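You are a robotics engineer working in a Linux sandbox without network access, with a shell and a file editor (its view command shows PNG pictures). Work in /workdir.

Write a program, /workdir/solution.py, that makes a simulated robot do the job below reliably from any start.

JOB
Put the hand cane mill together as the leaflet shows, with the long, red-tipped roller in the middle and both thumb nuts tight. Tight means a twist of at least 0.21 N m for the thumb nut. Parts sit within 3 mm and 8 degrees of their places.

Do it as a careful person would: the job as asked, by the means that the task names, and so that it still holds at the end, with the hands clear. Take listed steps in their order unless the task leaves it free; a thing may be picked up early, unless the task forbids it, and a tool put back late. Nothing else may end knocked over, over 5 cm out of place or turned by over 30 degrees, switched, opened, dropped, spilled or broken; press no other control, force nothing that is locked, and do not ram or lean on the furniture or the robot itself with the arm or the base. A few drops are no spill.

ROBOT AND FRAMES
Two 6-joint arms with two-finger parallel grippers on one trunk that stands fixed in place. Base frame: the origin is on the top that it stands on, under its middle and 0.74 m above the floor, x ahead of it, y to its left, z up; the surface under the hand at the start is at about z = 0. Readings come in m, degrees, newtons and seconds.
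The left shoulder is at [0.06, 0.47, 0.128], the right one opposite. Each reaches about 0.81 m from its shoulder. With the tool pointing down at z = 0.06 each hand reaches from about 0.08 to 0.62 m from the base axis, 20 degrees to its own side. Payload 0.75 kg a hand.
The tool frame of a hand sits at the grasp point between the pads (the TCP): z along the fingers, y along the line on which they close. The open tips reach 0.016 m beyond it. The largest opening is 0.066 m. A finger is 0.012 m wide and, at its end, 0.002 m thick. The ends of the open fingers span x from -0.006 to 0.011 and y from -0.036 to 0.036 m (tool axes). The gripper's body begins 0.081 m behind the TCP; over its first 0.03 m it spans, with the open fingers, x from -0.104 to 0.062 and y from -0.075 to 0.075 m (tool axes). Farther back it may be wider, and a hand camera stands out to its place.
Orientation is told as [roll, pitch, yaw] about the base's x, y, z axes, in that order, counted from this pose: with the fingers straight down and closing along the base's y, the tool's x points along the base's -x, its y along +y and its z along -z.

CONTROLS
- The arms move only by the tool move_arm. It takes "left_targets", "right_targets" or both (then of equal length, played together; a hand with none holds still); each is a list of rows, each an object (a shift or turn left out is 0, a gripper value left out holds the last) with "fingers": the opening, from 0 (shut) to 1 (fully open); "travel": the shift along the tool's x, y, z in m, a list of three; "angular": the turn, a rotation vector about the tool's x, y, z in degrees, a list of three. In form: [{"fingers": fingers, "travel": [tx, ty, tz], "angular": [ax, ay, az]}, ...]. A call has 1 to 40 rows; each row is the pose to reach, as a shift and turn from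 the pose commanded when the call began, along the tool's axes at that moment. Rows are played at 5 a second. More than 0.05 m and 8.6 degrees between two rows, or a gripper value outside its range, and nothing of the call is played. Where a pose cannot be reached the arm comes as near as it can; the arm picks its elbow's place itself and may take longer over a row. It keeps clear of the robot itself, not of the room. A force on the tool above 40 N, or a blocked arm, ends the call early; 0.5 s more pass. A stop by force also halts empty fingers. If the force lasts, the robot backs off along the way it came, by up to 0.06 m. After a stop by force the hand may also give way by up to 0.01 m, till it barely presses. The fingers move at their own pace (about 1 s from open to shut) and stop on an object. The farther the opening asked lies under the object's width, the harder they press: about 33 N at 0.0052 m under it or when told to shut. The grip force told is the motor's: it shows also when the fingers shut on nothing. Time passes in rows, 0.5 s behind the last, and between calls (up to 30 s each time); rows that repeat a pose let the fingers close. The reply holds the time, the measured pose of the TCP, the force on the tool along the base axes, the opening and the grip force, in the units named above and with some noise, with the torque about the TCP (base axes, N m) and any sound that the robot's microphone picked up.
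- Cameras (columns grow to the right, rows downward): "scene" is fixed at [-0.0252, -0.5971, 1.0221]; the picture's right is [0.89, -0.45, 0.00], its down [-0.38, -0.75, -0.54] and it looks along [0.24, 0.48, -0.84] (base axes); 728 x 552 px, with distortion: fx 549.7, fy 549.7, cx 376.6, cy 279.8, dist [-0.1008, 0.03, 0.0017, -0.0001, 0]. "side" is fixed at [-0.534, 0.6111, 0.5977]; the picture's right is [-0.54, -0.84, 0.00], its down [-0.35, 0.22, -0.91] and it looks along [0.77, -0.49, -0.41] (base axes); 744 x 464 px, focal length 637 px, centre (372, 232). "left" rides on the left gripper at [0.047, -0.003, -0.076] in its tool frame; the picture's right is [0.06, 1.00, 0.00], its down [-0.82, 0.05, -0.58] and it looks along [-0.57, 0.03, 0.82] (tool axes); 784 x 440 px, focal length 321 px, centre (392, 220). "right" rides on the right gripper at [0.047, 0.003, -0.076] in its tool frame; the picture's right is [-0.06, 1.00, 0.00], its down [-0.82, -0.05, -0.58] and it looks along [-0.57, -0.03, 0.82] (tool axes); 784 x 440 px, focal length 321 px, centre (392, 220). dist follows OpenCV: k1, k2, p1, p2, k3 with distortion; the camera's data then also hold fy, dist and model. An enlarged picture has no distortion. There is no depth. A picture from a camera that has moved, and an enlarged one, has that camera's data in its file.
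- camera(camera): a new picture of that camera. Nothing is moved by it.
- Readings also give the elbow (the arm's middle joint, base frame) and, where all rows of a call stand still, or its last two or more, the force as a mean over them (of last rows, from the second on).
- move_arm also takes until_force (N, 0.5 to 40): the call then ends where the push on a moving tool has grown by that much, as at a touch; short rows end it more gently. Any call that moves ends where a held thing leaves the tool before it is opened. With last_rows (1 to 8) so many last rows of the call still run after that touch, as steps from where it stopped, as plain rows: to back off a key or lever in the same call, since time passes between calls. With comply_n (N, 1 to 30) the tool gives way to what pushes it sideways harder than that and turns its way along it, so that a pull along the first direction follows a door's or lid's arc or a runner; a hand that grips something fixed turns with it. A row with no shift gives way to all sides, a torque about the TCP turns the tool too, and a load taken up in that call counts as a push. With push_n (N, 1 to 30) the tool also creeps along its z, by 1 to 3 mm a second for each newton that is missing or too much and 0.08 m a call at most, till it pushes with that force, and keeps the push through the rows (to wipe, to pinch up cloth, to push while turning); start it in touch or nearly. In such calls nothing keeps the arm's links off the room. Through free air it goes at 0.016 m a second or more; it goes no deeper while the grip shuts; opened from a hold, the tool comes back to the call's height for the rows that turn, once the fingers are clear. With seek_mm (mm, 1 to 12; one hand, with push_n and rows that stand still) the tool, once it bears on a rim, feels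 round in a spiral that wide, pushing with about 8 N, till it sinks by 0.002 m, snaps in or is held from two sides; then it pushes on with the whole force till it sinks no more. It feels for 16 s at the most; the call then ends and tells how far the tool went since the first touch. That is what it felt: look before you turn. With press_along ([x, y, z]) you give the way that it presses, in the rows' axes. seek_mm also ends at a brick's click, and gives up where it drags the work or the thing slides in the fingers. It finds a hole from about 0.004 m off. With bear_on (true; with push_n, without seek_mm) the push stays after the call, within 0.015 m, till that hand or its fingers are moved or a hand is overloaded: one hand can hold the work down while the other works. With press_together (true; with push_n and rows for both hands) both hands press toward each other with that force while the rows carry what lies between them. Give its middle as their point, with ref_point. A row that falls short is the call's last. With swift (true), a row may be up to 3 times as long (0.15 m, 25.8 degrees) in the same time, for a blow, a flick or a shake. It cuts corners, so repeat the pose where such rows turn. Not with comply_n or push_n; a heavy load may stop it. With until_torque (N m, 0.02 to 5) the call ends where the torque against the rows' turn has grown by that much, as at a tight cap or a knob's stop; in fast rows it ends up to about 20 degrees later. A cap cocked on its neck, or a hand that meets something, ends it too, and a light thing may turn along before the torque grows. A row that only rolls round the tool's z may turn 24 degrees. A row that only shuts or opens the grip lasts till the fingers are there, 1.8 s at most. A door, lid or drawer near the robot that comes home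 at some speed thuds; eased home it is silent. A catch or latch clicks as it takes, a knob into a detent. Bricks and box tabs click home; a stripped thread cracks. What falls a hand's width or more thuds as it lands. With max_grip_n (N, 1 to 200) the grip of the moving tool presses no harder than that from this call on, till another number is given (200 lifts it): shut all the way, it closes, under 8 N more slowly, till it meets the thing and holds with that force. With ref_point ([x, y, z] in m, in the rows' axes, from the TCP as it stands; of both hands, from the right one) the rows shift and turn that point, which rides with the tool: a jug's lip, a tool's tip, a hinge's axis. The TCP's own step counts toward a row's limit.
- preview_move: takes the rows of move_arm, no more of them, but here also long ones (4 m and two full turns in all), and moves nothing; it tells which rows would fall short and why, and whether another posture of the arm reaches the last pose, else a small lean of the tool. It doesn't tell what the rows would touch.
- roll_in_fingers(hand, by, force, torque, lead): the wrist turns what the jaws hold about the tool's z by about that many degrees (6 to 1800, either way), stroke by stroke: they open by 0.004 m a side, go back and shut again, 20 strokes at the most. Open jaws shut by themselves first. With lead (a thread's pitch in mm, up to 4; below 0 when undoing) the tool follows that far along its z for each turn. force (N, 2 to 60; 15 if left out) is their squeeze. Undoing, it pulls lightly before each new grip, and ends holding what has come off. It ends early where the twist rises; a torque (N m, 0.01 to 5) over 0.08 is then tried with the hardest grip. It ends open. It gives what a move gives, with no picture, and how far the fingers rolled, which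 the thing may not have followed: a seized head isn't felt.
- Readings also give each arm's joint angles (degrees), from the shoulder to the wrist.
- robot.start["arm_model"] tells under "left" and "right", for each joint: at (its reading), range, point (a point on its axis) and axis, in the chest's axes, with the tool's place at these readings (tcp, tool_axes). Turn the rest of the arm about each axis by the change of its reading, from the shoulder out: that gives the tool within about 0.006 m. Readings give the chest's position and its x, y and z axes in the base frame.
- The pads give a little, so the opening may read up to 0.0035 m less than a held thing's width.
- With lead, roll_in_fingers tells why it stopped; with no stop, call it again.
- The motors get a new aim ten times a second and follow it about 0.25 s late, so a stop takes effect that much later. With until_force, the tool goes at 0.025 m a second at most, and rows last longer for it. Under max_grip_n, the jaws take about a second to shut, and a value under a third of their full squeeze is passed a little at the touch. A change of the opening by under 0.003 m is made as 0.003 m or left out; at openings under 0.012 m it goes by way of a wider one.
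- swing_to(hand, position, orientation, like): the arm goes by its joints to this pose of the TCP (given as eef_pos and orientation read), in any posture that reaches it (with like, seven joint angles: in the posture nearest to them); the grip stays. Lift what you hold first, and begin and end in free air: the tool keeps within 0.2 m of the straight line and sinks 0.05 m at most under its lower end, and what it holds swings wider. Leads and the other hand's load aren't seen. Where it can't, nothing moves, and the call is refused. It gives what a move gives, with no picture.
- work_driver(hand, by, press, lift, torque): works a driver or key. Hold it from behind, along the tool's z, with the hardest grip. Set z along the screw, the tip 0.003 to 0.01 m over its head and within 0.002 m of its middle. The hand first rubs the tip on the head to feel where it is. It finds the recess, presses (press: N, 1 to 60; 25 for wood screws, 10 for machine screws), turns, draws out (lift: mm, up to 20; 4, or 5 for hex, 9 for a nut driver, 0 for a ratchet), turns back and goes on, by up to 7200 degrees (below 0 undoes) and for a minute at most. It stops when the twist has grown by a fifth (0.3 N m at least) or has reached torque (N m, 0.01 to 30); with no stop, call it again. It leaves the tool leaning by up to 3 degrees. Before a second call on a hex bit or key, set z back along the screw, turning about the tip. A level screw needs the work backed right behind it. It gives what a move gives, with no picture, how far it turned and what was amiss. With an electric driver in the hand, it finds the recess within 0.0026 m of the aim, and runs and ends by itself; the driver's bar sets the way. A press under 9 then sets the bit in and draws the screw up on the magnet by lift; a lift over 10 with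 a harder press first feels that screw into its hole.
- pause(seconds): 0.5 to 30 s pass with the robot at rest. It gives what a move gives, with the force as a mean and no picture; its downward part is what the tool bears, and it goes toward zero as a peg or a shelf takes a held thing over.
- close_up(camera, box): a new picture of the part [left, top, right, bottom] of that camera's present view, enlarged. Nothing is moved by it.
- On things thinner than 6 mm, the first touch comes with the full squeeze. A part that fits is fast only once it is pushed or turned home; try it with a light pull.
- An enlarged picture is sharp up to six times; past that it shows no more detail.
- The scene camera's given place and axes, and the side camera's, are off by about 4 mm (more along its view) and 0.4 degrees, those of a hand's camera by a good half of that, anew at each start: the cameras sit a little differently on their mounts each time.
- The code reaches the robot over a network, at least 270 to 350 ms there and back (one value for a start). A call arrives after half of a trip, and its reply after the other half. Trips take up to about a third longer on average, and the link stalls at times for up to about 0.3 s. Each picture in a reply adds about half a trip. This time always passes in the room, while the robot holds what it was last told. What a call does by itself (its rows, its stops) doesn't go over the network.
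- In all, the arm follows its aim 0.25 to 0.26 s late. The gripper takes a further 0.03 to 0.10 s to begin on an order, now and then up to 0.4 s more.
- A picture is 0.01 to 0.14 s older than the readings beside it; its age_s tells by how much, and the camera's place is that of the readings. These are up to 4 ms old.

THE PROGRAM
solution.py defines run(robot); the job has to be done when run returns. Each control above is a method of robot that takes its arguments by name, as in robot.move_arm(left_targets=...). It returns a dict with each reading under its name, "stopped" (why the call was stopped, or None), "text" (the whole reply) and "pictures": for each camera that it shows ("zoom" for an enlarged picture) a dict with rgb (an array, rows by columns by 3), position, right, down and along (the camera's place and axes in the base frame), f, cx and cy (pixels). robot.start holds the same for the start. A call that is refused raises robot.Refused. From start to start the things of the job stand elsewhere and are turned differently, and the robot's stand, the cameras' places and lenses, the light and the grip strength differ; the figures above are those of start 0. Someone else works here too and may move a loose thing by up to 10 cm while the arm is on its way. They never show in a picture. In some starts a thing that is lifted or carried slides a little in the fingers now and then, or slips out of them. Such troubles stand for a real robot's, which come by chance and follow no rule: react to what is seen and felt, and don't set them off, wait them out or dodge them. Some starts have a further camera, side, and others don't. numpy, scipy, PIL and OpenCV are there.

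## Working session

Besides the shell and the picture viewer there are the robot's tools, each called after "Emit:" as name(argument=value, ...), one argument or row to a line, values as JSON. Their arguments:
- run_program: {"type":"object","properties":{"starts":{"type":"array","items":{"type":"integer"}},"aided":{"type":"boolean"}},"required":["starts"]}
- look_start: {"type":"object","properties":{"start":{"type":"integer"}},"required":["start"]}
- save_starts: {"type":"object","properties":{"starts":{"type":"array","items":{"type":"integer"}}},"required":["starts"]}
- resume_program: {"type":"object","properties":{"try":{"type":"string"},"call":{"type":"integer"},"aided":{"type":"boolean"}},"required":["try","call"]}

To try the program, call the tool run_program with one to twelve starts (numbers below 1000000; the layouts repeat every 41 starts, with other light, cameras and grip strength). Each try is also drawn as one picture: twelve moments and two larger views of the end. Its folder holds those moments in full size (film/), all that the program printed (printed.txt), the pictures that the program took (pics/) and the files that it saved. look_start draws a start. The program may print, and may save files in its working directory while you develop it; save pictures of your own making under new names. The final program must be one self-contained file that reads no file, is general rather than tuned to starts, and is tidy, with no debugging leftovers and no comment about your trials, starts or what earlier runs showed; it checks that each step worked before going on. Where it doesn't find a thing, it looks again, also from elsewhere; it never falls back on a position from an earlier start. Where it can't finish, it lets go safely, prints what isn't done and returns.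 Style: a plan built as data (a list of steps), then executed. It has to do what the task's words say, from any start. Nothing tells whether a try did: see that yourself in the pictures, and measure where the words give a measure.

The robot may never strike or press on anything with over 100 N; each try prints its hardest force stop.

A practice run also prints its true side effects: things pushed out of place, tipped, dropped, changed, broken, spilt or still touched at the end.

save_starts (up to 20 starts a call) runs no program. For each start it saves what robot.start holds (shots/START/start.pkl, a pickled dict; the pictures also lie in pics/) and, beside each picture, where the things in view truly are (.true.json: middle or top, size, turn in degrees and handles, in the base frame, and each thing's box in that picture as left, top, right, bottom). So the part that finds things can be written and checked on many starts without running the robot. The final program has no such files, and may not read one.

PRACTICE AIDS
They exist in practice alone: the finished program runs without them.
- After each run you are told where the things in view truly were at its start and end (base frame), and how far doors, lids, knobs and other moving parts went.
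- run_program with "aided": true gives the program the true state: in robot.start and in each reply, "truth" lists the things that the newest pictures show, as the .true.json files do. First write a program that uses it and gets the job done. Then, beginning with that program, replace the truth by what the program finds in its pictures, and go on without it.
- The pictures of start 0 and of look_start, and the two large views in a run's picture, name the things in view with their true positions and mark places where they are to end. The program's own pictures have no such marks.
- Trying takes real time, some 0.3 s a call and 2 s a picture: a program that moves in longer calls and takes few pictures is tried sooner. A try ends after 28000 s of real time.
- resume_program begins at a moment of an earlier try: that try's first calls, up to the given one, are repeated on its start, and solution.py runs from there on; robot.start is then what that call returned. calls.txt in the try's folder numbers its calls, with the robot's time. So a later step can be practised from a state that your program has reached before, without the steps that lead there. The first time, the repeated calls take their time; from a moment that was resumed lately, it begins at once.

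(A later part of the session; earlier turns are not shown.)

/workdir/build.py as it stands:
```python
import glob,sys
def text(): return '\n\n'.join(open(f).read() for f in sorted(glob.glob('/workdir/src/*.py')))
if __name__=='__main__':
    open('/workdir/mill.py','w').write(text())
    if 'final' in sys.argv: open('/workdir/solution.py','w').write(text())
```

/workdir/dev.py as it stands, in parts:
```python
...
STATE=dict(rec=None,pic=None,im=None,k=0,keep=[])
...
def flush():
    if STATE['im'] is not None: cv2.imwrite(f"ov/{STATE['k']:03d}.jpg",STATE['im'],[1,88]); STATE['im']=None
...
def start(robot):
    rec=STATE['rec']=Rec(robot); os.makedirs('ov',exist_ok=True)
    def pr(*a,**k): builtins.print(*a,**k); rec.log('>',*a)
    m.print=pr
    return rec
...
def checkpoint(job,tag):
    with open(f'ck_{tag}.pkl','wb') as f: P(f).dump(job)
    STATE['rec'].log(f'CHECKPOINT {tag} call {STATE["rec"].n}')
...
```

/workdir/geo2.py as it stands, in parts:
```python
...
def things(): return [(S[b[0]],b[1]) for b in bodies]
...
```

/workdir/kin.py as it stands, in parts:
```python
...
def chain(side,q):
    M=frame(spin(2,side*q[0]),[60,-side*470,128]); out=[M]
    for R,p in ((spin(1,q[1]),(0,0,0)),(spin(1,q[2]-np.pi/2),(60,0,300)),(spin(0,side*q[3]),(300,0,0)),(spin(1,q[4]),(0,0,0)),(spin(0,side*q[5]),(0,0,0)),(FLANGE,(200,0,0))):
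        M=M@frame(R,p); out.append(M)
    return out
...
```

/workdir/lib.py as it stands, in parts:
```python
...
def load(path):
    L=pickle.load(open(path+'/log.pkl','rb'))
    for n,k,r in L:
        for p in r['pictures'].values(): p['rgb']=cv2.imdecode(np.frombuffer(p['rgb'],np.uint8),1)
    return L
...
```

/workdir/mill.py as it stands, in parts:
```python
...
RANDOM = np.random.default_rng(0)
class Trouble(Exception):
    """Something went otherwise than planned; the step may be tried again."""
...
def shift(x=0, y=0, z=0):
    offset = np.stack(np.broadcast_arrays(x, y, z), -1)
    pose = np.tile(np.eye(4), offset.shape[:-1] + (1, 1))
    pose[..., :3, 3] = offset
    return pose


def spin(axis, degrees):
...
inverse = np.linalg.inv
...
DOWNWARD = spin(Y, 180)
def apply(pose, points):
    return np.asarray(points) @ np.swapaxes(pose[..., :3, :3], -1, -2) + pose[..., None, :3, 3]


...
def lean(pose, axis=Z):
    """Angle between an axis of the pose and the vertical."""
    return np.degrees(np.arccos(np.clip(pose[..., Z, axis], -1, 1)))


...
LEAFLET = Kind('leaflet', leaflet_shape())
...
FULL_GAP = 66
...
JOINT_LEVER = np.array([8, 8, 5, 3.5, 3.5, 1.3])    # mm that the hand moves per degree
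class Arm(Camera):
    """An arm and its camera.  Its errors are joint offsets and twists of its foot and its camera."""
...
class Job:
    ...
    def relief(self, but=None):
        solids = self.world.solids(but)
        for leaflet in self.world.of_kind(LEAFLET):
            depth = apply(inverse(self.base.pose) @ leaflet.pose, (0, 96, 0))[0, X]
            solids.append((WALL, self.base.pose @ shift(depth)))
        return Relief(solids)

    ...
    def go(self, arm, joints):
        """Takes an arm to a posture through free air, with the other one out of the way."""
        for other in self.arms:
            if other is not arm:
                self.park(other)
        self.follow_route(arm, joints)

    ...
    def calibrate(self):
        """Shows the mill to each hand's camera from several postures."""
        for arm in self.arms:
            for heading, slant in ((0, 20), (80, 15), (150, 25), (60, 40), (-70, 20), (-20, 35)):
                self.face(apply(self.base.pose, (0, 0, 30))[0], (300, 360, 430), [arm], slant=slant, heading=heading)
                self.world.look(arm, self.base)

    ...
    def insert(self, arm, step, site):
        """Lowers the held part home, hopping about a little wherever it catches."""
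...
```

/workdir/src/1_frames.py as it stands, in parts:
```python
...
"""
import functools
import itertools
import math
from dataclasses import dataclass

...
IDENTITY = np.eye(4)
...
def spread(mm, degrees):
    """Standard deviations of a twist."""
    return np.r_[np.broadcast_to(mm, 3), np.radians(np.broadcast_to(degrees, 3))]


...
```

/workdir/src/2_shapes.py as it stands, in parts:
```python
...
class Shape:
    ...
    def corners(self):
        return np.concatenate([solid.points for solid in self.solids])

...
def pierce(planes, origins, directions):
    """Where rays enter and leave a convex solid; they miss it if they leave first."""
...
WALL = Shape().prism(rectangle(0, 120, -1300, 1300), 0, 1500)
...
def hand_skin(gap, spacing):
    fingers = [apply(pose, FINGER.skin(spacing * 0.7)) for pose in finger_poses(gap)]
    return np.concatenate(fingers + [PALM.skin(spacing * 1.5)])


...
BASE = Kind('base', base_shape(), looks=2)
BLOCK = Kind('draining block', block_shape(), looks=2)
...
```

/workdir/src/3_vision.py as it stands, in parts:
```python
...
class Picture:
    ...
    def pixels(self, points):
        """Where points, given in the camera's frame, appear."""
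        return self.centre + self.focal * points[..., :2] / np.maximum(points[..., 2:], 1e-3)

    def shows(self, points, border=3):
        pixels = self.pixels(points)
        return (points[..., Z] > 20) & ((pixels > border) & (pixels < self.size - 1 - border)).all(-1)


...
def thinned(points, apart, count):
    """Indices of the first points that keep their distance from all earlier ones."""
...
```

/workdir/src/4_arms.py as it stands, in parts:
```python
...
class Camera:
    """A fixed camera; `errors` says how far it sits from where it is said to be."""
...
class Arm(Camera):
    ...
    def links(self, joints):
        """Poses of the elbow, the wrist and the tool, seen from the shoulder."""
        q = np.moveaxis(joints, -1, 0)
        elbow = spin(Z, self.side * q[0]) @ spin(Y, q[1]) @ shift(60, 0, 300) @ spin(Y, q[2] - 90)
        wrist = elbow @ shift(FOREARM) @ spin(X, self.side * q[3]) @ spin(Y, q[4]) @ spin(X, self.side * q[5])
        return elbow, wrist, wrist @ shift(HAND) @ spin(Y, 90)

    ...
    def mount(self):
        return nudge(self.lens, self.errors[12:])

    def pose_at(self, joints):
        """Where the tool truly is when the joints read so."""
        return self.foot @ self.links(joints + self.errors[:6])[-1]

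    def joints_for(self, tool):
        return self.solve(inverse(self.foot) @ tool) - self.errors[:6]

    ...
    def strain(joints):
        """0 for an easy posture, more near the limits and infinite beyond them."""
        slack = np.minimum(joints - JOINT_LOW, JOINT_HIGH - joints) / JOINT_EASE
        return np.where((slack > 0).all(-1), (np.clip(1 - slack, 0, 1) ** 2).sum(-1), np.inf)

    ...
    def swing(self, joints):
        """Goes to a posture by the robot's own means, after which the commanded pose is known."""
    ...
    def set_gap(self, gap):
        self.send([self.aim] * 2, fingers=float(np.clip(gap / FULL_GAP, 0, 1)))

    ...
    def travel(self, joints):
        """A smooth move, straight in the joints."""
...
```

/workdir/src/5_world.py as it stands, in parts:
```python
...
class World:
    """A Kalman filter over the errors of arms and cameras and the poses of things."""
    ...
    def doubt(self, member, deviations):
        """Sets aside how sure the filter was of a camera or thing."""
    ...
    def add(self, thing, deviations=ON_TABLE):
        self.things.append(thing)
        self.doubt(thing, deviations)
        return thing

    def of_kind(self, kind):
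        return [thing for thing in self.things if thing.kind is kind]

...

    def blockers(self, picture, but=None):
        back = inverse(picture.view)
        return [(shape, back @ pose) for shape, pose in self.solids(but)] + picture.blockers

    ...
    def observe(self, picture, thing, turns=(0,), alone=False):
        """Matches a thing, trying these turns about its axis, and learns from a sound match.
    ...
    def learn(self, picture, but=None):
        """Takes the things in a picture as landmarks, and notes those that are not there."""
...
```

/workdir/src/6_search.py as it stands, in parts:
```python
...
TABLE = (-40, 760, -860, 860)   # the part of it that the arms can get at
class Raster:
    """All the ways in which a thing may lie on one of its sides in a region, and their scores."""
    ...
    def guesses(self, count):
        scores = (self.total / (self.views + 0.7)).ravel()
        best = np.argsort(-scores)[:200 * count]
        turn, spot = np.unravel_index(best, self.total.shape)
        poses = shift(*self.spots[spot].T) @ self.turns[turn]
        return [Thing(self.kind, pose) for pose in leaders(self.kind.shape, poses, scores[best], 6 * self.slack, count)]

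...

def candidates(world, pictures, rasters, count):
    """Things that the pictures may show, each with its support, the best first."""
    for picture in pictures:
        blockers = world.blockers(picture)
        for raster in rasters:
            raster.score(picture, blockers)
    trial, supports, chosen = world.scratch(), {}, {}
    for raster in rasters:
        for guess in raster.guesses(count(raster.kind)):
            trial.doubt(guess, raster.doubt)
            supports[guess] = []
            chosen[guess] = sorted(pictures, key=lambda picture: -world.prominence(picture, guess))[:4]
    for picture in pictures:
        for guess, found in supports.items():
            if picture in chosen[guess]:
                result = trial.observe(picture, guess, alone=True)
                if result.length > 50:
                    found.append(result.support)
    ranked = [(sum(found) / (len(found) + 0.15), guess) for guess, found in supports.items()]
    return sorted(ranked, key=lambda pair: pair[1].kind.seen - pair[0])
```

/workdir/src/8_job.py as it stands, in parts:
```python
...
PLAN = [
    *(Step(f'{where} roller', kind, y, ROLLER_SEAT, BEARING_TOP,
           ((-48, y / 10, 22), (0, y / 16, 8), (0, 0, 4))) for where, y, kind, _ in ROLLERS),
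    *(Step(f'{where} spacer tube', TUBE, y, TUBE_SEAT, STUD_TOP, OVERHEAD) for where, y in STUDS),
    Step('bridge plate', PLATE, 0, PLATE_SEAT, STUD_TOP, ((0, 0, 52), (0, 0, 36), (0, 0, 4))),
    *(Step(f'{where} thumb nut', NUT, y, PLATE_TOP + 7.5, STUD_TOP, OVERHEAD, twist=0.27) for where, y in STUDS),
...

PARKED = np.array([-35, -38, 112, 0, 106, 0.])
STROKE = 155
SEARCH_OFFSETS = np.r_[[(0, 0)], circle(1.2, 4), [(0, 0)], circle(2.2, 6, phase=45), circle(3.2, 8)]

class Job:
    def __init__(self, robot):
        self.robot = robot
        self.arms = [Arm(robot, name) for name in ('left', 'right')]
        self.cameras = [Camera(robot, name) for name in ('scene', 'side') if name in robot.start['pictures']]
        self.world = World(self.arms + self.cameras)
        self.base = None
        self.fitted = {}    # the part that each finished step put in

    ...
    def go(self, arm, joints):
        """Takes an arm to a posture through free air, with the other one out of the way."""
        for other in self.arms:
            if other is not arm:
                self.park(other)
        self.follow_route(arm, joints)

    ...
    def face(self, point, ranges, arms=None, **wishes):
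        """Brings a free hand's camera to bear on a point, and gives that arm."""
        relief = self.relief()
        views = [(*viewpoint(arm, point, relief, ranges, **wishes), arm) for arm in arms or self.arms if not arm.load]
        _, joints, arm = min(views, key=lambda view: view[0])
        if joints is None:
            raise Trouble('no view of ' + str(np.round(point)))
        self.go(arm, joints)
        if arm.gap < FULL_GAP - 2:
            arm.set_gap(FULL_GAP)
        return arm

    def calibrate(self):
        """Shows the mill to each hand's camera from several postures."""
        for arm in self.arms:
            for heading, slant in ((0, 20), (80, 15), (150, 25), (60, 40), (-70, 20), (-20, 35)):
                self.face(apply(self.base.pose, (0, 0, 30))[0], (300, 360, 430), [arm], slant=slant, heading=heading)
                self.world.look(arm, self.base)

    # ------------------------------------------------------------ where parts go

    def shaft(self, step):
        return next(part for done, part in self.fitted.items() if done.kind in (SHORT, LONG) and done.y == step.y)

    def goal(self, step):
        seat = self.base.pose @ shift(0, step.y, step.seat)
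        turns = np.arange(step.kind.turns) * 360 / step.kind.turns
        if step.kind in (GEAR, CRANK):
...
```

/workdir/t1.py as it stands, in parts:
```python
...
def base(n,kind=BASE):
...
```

View /workdir/tmp/v.jpg

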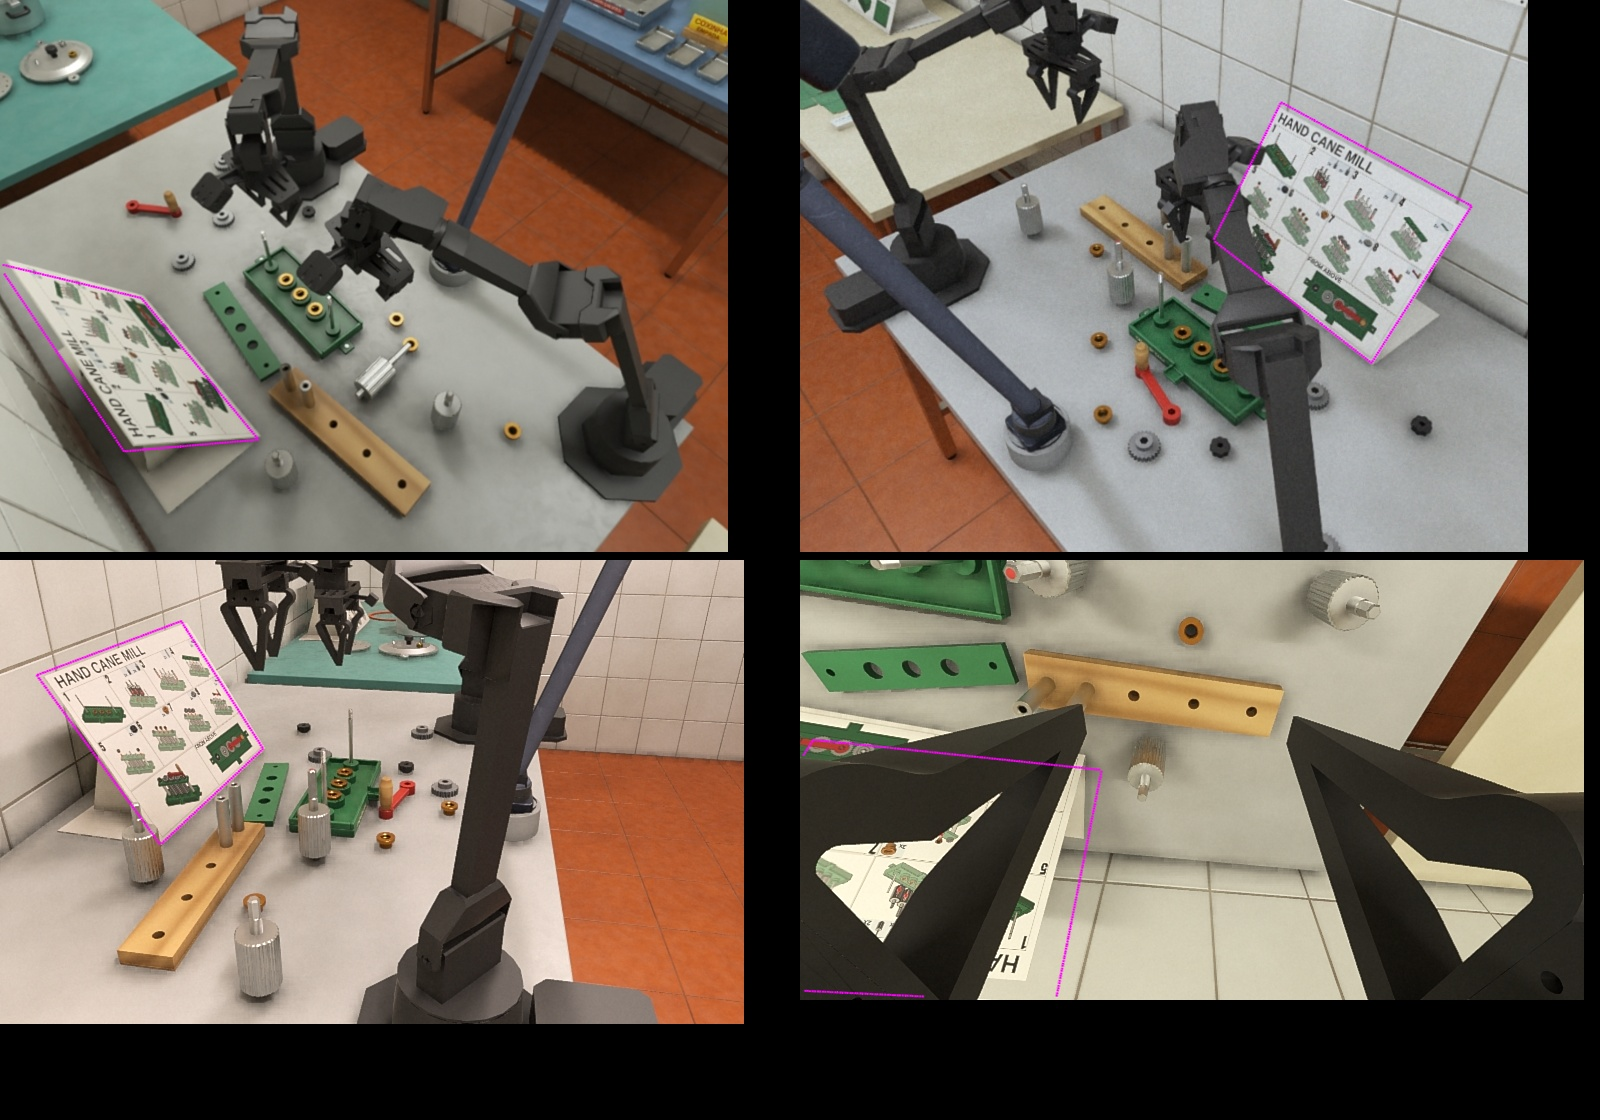

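```bash
cd /workdir; cat > src/7_planning.py <<'E'
# ---------------------------------------------------------------- planning

TIGHT, ROOMY, WIDE = 2, 7, 18   # margins round obstacles
BACK_OFF = 55                   # how far from a grasp the hand comes in and goes out


class Relief:
    """The height of all that stands on the table; things not yet found may reach up to `unknown`."""
    CELL, CORNER, CELLS = 2, np.array([-300, -1200]), np.array([650, 1200])

    def __init__(self, solids, unknown=0):
        self.height, self.unknown, self.levels = np.zeros(self.CELLS, np.float32), unknown, {}
        for shape, pose in solids:
            for box, height in self.tops(shape, pose.round(3).tobytes()):
                self.height[box] = np.maximum(self.height[box], height)

    @classmethod
    @functools.lru_cache(maxsize=24)
    def tops(cls, shape, pose_bytes):
        """For each solid of a shape, the cells under it and its height over them."""
        pose = np.frombuffer(pose_bytes).reshape(4, 4)
        back, tops = inverse(pose), []
        for solid, planes in zip(shape.solids, shape.planes):
            cells = cls.cells(apply(pose, solid.points))
            box = tuple(slice(low, high + 1) for low, high in zip(cells.min(0), cells.max(0)))
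            places = np.moveaxis(np.mgrid[box], 0, -1) * cls.CELL + cls.CORNER
            enter, leave = pierce(planes, apply(back, np.insert(places, Z, 2000, -1)), -back[:3, Z])
            tops.append((box, np.where(leave > enter, 2000 - enter, 0).astype(np.float32)))
        return tops

    @classmethod
    def cells(cls, points):
        return np.clip(((points[..., :2] - cls.CORNER) / cls.CELL + 0.5).astype(int), 0, cls.CELLS - 1)

    def clearances(self, points, *margins):
        """For each margin and set of points, how far the lowest is above things grown by the margin."""
        cells = self.cells(points) @ (self.CELLS[Y], 1)
        for margin in margins:
            if margin not in self.levels:
                disc = cv2.getStructuringElement(cv2.MORPH_ELLIPSE, (2 * round(margin / self.CELL) + 1,) * 2)
                self.levels[margin] = cv2.dilate(self.height, disc).ravel() + (WIDE if margin == WIDE else 0.3)
        return [(points[..., Z] - self.levels[margin][cells]).min(-1) for margin in margins]

    def touches(self, points, margin):
        return self.clearances(points, margin)[0] < 0

    def floor(self, spots):
        """Height of the level ground at each spot; not a number where nothing could lie."""
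        height = cv2.morphologyEx(self.height, cv2.MORPH_OPEN, np.ones((9, 9), np.uint8))[tuple(self.cells(spots).T)]
        return np.where(height < 130, height, np.nan)

    def room(self, spots):
        """How far each spot is from anything."""
        room = cv2.distanceTransform((self.height < 1).astype(np.uint8), cv2.DIST_L2, 5)
        return room[tuple(self.cells(spots).T)] * self.CELL


def forearm_points(arm, joints):
    """Points along the underside of the forearm."""
    elbow, wrist, _ = arm.links(joints)
    share = np.linspace(0, 1, 8)[:, None]
    line = elbow[..., None, :3, 3] * share + wrist[..., None, :3, 3] * (1 - share)
    return line + arm.shoulder[:3, 3] - (0, 0, 25)


def opening(grip):
    return min(FULL_GAP, grip.width + 18)


@dataclass(eq=False)
class Site:
    """Where a part lies or is to go."""
    poses: np.ndarray       # of the part, all as good as each other
    way: tuple              # offsets through which it is carried there, or away backwards
    max_tilt: float = 52


def table_site(kind, pose):
    return Site(pose @ spin(Z, np.arange(kind.turns) * 360 / kind.turns), ((0, 0, 32), (0, 0, 0)))


def grip_costs(arm, site, holds, kind, relief):
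    """For each grip, how awkward it is at a site (infinite if impossible), and the site's best pose."""
    tools = site.poses[:, None] @ np.array([grip.pose for grip in holds])
    tilt, slope = 180 - lean(tools), np.abs(90 - lean(tools, Y))
    costs = (tilt / kind.easy_tilt) ** 2 + (slope / 10) ** 2 + [grip.cost for grip in holds]
    costs[(tilt > site.max_tilt) | (slope > 25)] = np.inf
    ways = np.stack([shift(*offset) @ tools for offset in site.way]
                    + [shift(*site.way[-1]) @ tools @ shift(z=-BACK_OFF * share) for share in (0.4, 1)], 2)
    usable, joints = np.isfinite(costs), np.zeros(ways.shape[:3] + (6,))
    joints[usable] = arm.joints_for(ways[usable])
    costs += 0.5 * arm.strain(joints).max(2) + 0.05 * (joints[..., 0, 5] / 90) ** 2
    costs[~(np.ptp(joints[..., 5], axis=2) < 90) | np.isnan(costs)] = np.inf
    for column, grip in enumerate(holds):
        skin, unchecked = hand_skin(opening(grip), 7), np.isfinite(costs[:, column])
        while unchecked[row := costs[:, column].argmin()]:
            points, unchecked[row] = apply(ways[row, column], skin), False
            if relief.touches(points, TIGHT).any() or relief.touches(forearm_points(arm, joints[row, column]), WIDE).any():
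                costs[row, column] = np.inf
            elif relief.touches(points[:, skin[:, Z] < 0], ROOMY).any():
                costs[row, column] += 0.6
    return costs.min(0), site.poses[costs.argmin(0)]


def relay_sites(kind, rests, arms, relief):
    """Free places where a part can be put down, to be taken by the other hand or another way."""
    spots = np.mgrid[130:520:10, -520:521:10].reshape(2, -1).T
    room, offsets = relief.room(spots), np.array([spots - arm.shoulder[:2, 3] for arm in arms])
    reach, waist = np.linalg.norm(offsets, axis=2), np.abs(np.degrees(np.arctan2(offsets[..., Y], offsets[..., X])))
    shared = (np.maximum(reach - 520, 0) + 8 * np.maximum(waist - 71, 0)).max(0)
    own = np.abs(reach - 420) + 3 * np.maximum(waist - 45, 0)
    sites = []
    for rest in rests:
        size = np.linalg.norm(apply(rest, kind.shape.corners)[:, :2], axis=1).max()
        turns = range(0, 360, 30) if lean(rest) > 1 or kind.turns < 6 else (0,)
        for demerit, count in ((shared, 6 if len(turns) == 1 else 3), (own[0], 1), (own[1], 1)):
            order = np.argsort(demerit - 1.5 * np.minimum(room - size, 45))
            order = order[room[order] > size + 12]
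            for spot in spots[order[thinned(spots[order], 45, count)]]:
                sites += [table_site(kind, shift(*spot) @ spin(Z, turn) @ rest) for turn in turns]
    return sites


HANDING_ON = 1.2    # cost of putting a part down and taking it again


class Itinerary:
    """What it costs to get a part of some kind home, straight or by way of the table."""

    def __init__(self, kind, goal, arms, relief, upright):
        self.kind, self.goal, self.arms, self.relief = kind, goal, arms, relief
        self.rests = kind.rests[:1 if upright else 2]

    def costs(self, site):
        return np.array([grip_costs(arm, site, self.kind.grips, self.kind, self.relief)[0] for arm in self.arms])

    @functools.cached_property
    def direct(self):
        """The cost of fitting it, for each arm and grip."""
        return self.costs(self.goal)

    @functools.cached_property
    def relays(self):
        """Sites on the table, the costs of each arm and grip there, and the cost from there on."""
        sites = relay_sites(self.kind, self.rests, self.arms, self.relief)
        table = np.array([self.direct] + [self.costs(site) for site in sites])
        onward = np.r_[0, np.full(len(sites), np.inf)]
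        for _ in range(3):
            onward[1:] = HANDING_ON + (table[1:] + (table + onward[:, None, None]).min(0)).min((1, 2))
        return sites, table[1:], onward[1:]

    def totals(self, start):
        """The cost of the whole way, given that of holding the part first, for each arm and grip."""
        if (start + self.direct).min() < start.min() + HANDING_ON:
            return start + self.direct
        _, table, onward = self.relays
        return start + np.minimum(self.direct, (table + onward[:, None, None]).min(0, initial=np.inf))

    def next_site(self, arm, grip, may_fit=True):
        """Where an arm that holds the part in this grip had best take it."""
        def cost(site):
            return grip_costs(arm, site, [grip], self.kind, self.relief)[0][0]

        options = [(cost(self.goal) if may_fit else np.inf, self.goal)]
        if options[0][0] > HANDING_ON:
            sites, _, onward = self.relays
            options += [(cost(site) + rest, site) for site, rest in zip(sites, onward) if np.isfinite(rest)]
        best, site = min(options, key=lambda option: option[0])
        return site if np.isfinite(best) else None


def route(arm, goal, relief):
    """Postures through which the arm, with what it holds, gets clear to the goal posture."""
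    skin = hand_skin(round(arm.gap), 14)
    hand = len(skin)
    if arm.load:
        skin = np.r_[skin, apply(arm.load.in_hand, arm.load.kind.shape.skin(9))]

    def length(a, b):
        return np.linalg.norm((b - a) * JOINT_LEVER, axis=-1)

    def price(a, b):
        count = int(length(a, b) / 10) + 1
        joints = a + (b - a) * ((np.arange(count) + 0.5) / count)[:, None]
        points = apply(arm.pose_at(joints), skin)
        tight, roomy, wide = np.less(relief.clearances(points, TIGHT, ROOMY, WIDE), 0)
        lowest = points[:, :hand, Z].min(1)
        risk = (1000 * tight + 15 * roomy + 5 * wide + 15 * relief.touches(forearm_points(arm, joints), WIDE)
                + 0.8 * (lowest < 160) + 30 * (lowest < relief.unknown))
        return length(a, b) * (1 + risk.mean()) + 25

    def vias(end):
        tool, waist = arm.pose_at(end), spin(Z, arm.side * end[0])
        poses = [shift(*(tool[:3, 3] + waist[:3, :3] @ (-inward, 0, up))) @ waist @ spin(Y, -tilt) @ waist.T
                 @ shift(*-tool[:3, 3]) @ tool for up, inward, tilt in
                 itertools.product((0, 35, 75, 125, 180), (0, 50, 110, 180), (0, 22))][1:]
        joints = arm.joints_for(np.array(poses))
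        joints = joints[np.isfinite(arm.strain(joints))]
        return [(end, 0)] + [(via, price(end, via)) for via in joints]

    pairs = sorted(((first[1] + last[1] + length(first[0], last[0]), first, last)
                    for first, last in itertools.product(vias(arm.joints), vias(goal))), key=lambda pair: pair[0])
    best, best_price = None, 3000 + pairs[0][0] + 2 * length(arm.joints, goal) + 4000
    for bound, (first, out), (last, back) in pairs[:400]:
        if bound > best_price:
            break
        total = out + back + price(first, last)
        if total < best_price:
            best, best_price = [first] * bool(out) + [last] * bool(back) + [goal], total
    if best is None:
        raise Trouble(f'no free way for the {arm.name} arm')
    return best


def viewpoint(arm, point, relief, ranges, slant=15, heading=None):
    """Cost and posture of the best view of a point, about `slant` off the vertical."""
    yaw, tilt, reach = np.array(list(itertools.product(range(0, 360, 15), (-20, 0, 15, 30, 45), ranges))).T
    spot = arm.mount[:3, 3] + reach[:, None] * spin(Y, -14)[:3, Z]
    turn = spin(Z, yaw + RANDOM.uniform(0, 15)) @ spin(Y, tilt) @ DOWNWARD
    turn = np.concatenate([turn, turn @ spin(Z, 180), turn @ spin(Z, 90), turn @ spin(Z, -90)])
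    tools = shift(*point) @ turn @ np.tile(shift(*-spot.T), (4, 1, 1))
    joints = arm.joints_for(tools)
    costs = (arm.strain(joints) + ((180 - lean(tools @ spin(Y, -14)) - slant) / 20) ** 2
             + np.tile(reach / ranges[0], 4) + np.linalg.norm((joints - arm.joints) * JOINT_LEVER, axis=1) / 600)
    if heading is not None:
        costs += ((joints[:, 5] - heading) / 25) ** 2
    costs[~(tools[:, Z, 3] > relief.unknown + 16 + WIDE) | np.isnan(costs)] = np.inf
    for i in np.argsort(costs)[:min(60, np.isfinite(costs).sum())]:
        points = np.r_[apply(tools[i], hand_skin(FULL_GAP, 14)), forearm_points(arm, joints[i])]
        if not relief.touches(points, WIDE):
            return costs[i], joints[i]
    return np.inf, None
E
cat > solution.py <<'E'
import sys; sys.path.insert(0,'/workdir')
import dev
from dev import *
def run(robot):
    robot=dev.start(robot); STATE['on']=False
    try:
        job=Job(robot); w=job.world
        job.pictures=[]
        job.find_mill(None); print(job.base.pose[:3,3],[t.pose[:3,3] for t in w.of_kind(LEAFLET)])
        job.calibrate(None); print(job.base.pose[:3,3])
        job.pictures+=job.scan()
        checkpoint(job,'scan'); print(robot.n,time.process_time())
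    except Exception: traceback.print_exc(file=sys.stdout)
    flush()
E
```

```text
(no output)
```

```bash
cd /workdir; git init -q 2>/dev/null; mv src/8_job.py src/9_job.py; cat > src/8_workplace.py <<'E'
# ---------------------------------------------------------------- moving about and looking round

PARKED = np.array([-35, -38, 112, 0, 106, 0.])
SCAN_POINTS = [(x, side * y, 0) for side in (1, -1) for x, y in ((150, 700), (470, 680), (480, 350), (160, 200))]
CALIBRATION_VIEWS = ((0, 20), (80, 15), (150, 25), (60, 40), (-70, 20), (-20, 35))    # wrist roll, slant


class Workplace:
    """The arms, the cameras, and the things of the inventory as far as they have been found."""

    def __init__(self, robot, inventory):
        self.arms = [Arm(robot, name) for name in ('left', 'right')]
        self.cameras = [Camera(robot, name) for name in ('scene', 'side') if name in robot.start['pictures']]
        self.world = World(self.arms + self.cameras)
        self.inventory, self.base, self.pictures = inventory, None, []

    def missing(self):
        return self.inventory - Counter(thing.kind for thing in self.world.things)

    def relief(self, but=None):
        solids = self.world.solids(but)
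        for leaflet in self.world.of_kind(LEAFLET):
            behind = apply(leaflet.pose, (0, 96, 0))[0, X]
            solids.append((WALL, shift(10 * round(behind / 10))))
        return Relief(solids, max((kind.shape.corners[:, Z].max() + 20 for kind in self.missing()), default=0))

    def go(self, arm, joints):
        """Takes an arm to a posture through free air, with the other one out of the way."""
        for other in self.arms:
            if other is not arm:
                self.park(other)
        self.follow_route(arm, joints)

    def follow_route(self, arm, joints):
        if arm.astray:
            arm.swing(arm.joints)
        for via in route(arm, joints, self.relief()):
            arm.travel(via)

    def park(self, arm):
        if np.abs(arm.joints - PARKED).max() > 6:
            self.follow_route(arm, PARKED)

    def face(self, point, ranges, arms=None, **wishes):
        """Brings a free hand's camera to bear on a point, and gives that arm."""
        relief = self.relief()
        views = [(*viewpoint(arm, point, relief, ranges, **wishes), arm) for arm in arms or self.arms if not arm.load]
        _, joints, arm = min(views, key=lambda view: view[0])
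        if joints is None:
            raise Trouble(f'no view of {np.round(point)}')
        self.go(arm, joints)
        if arm.gap < FULL_GAP - 2:
            arm.set_gap(FULL_GAP)
        return arm

    def look(self, camera, but=None):
        """A new picture, with the landmarks in it learnt from."""
        picture = camera.picture(self.arms)
        self.world.learn(picture, but)
        return picture

    def close_up(self, whole, point, radius):
        """A new picture, by the camera of a whole one, of what lies round a point; None if out of view."""
        point = apply(inverse(whole.view), point)[0]
        if not whole.shows(point, -40):
            return None
        half = whole.size / 2 * np.clip(2 * radius * whole.focal / point[Z] / whole.size[X], 1 / 6, 1)
        middle = np.clip(whole.pixels(point), half, whole.size - half)
        return whole.camera.picture(self.arms, [*(middle - half), *(middle + half)])

    def fixed_views(self, points, radius):
        """Close-ups of these points by the fixed cameras, with the arms out of the way."""
        for arm in self.arms:
            self.park(arm)
        wholes = [camera.picture(self.arms) for camera in self.cameras]
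        return list(filter(None, (self.close_up(whole, point, radius) for whole in wholes for point in points)))

    def hand_views(self, points, slant=15):
        for point in points:
            with contextlib.suppress(Trouble):
                yield self.look(self.face(point, (380, 330, 450, 540), slant=slant))

    def find_mill(self):
        """Finds the base, by which everything else is measured."""
        for arm in self.arms:
            self.park(arm)
        fixed = [camera.picture(self.arms) for camera in self.cameras]
        for picture in itertools.chain(fixed, self.hand_views([(300, y, 0) for y in (0, 200, -200)])):
            raster = Raster(BASE, IDENTITY, (120, 560, -450, 450), self.relief())
            for _, guess in candidates(self.world, [picture], [raster]):
                self.world.doubt(guess, spread((15, 15, 0.05), (0.01, 0.01, 3)))
                zoomed = self.close_up(picture, guess.pose[:3, 3], 260)
                if zoomed and self.world.observe(zoomed, guess).sound:
                    self.base = guess
                    self.world.things.append(guess)
                    for view in self.fixed_views([guess.pose[:3, 3]], 260):
                        self.world.learn(view)
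                    return self.find(fixed, (LEAFLET, BLOCK))
        raise Trouble('cannot find the base of the mill')

    def calibrate(self):
        """Shows the mill to each hand's camera from several postures."""
        for arm in self.arms:
            for heading, slant in CALIBRATION_VIEWS:
                self.face(apply(self.base.pose, (0, 0, 30))[0], (300, 360, 430), [arm], slant=slant, heading=heading)
                self.pictures.append(self.look(arm))

    def scan(self):
        pictures = list(self.hand_views(SCAN_POINTS))
        return pictures + self.fixed_views([(x, y, 0) for x in (170, 480) for y in (-520, 0, 520)], 400)

    def find(self, pictures, kinds, region=TABLE):
        """Searches the pictures for missing things of these kinds."""
        relief = self.relief()
        rasters = [Raster(kind, rest, region, relief) for kind in kinds if self.missing()[kind] for rest in kind.rests]
        for support, guess in candidates(self.world, pictures, rasters):
            if support >= guess.kind.seen and self.missing()[guess.kind] and not self.world.occupied(guess):
                self.world.add(guess)
E
python3 - <<'E'
p='/workdir/src/5_world.py'; s=open(p).read()
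s=s.replace('''    def blockers(self, picture, but=None):''','''    def occupied(self, guess):
        """Whether known things take up the room that a guess needs."""
        points = apply(guess.pose, guess.kind.shape.core)
        taken = np.any([(apply(inverse(pose), points) @ planes[:, :3].T + planes[:, 3] < 0).all(1)
                        for shape, pose in self.solids() for planes in shape.planes], axis=0)
        return taken.mean() > 0.15

    def blockers(self, picture, but=None):''')
open(p,'w').write(s)
p='/workdir/src/2_shapes.py'; s=open(p).read()
s=s.replace('''    @functools.cached_property
    def middle(self):''','''    @functools.cached_property
    def core(self):
        """Points well inside."""
        return np.concatenate([0.6 * solid.points + 0.4 * solid.points.mean(0) for solid in self.solids])

    @functools.cached_property
    def middle(self):''')
open(p,'w').write(s)
p='/workdir/src/6_search.py'; s=open(p).read()
s=s.replace("def candidates(world, pictures, rasters, count):","def candidates(world, pictures, rasters):").replace("raster.guesses(count(raster.kind))","raster.guesses(6)")
open(p,'w').write(s)
p='/workdir/src/1_frames.py'; s=open(p).read()
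s=s.replace("import functools\n","import contextlib\nimport functools\n").replace("from dataclasses","from collections import Counter\nfrom dataclasses")
open(p,'w').write(s)
p='/workdir/src/9_job.py'; s=open(p).read()
a=s.index("class Job:"); b=s.index("    # ------------------------------------------------------------ where parts go")
s=s[:a]+'''class Job(Workplace):
    def __init__(self, robot):
        super().__init__(robot, Counter([BASE, LEAFLET, BLOCK] + [step.kind for step in PLAN]))
        self.fitted = {}    # the part that each finished step put in

'''+s[b:]
s=s.replace("PARKED = np.array([-35, -38, 112, 0, 106, 0.])\n","")
open(p,'w').write(s)
p='/workdir/solution.py'; s=open(p).read()
s=s.replace("(None)","()").replace("[t.pose[:3,3] for t in w.of_kind(LEAFLET)]","[(t.kind.name,t.pose[:3,3]) for t in w.things[1:]]")
open(p,'w').write(s)
E
python3 build.py; python3 -c "import mill"
```

```text
(no output)
```

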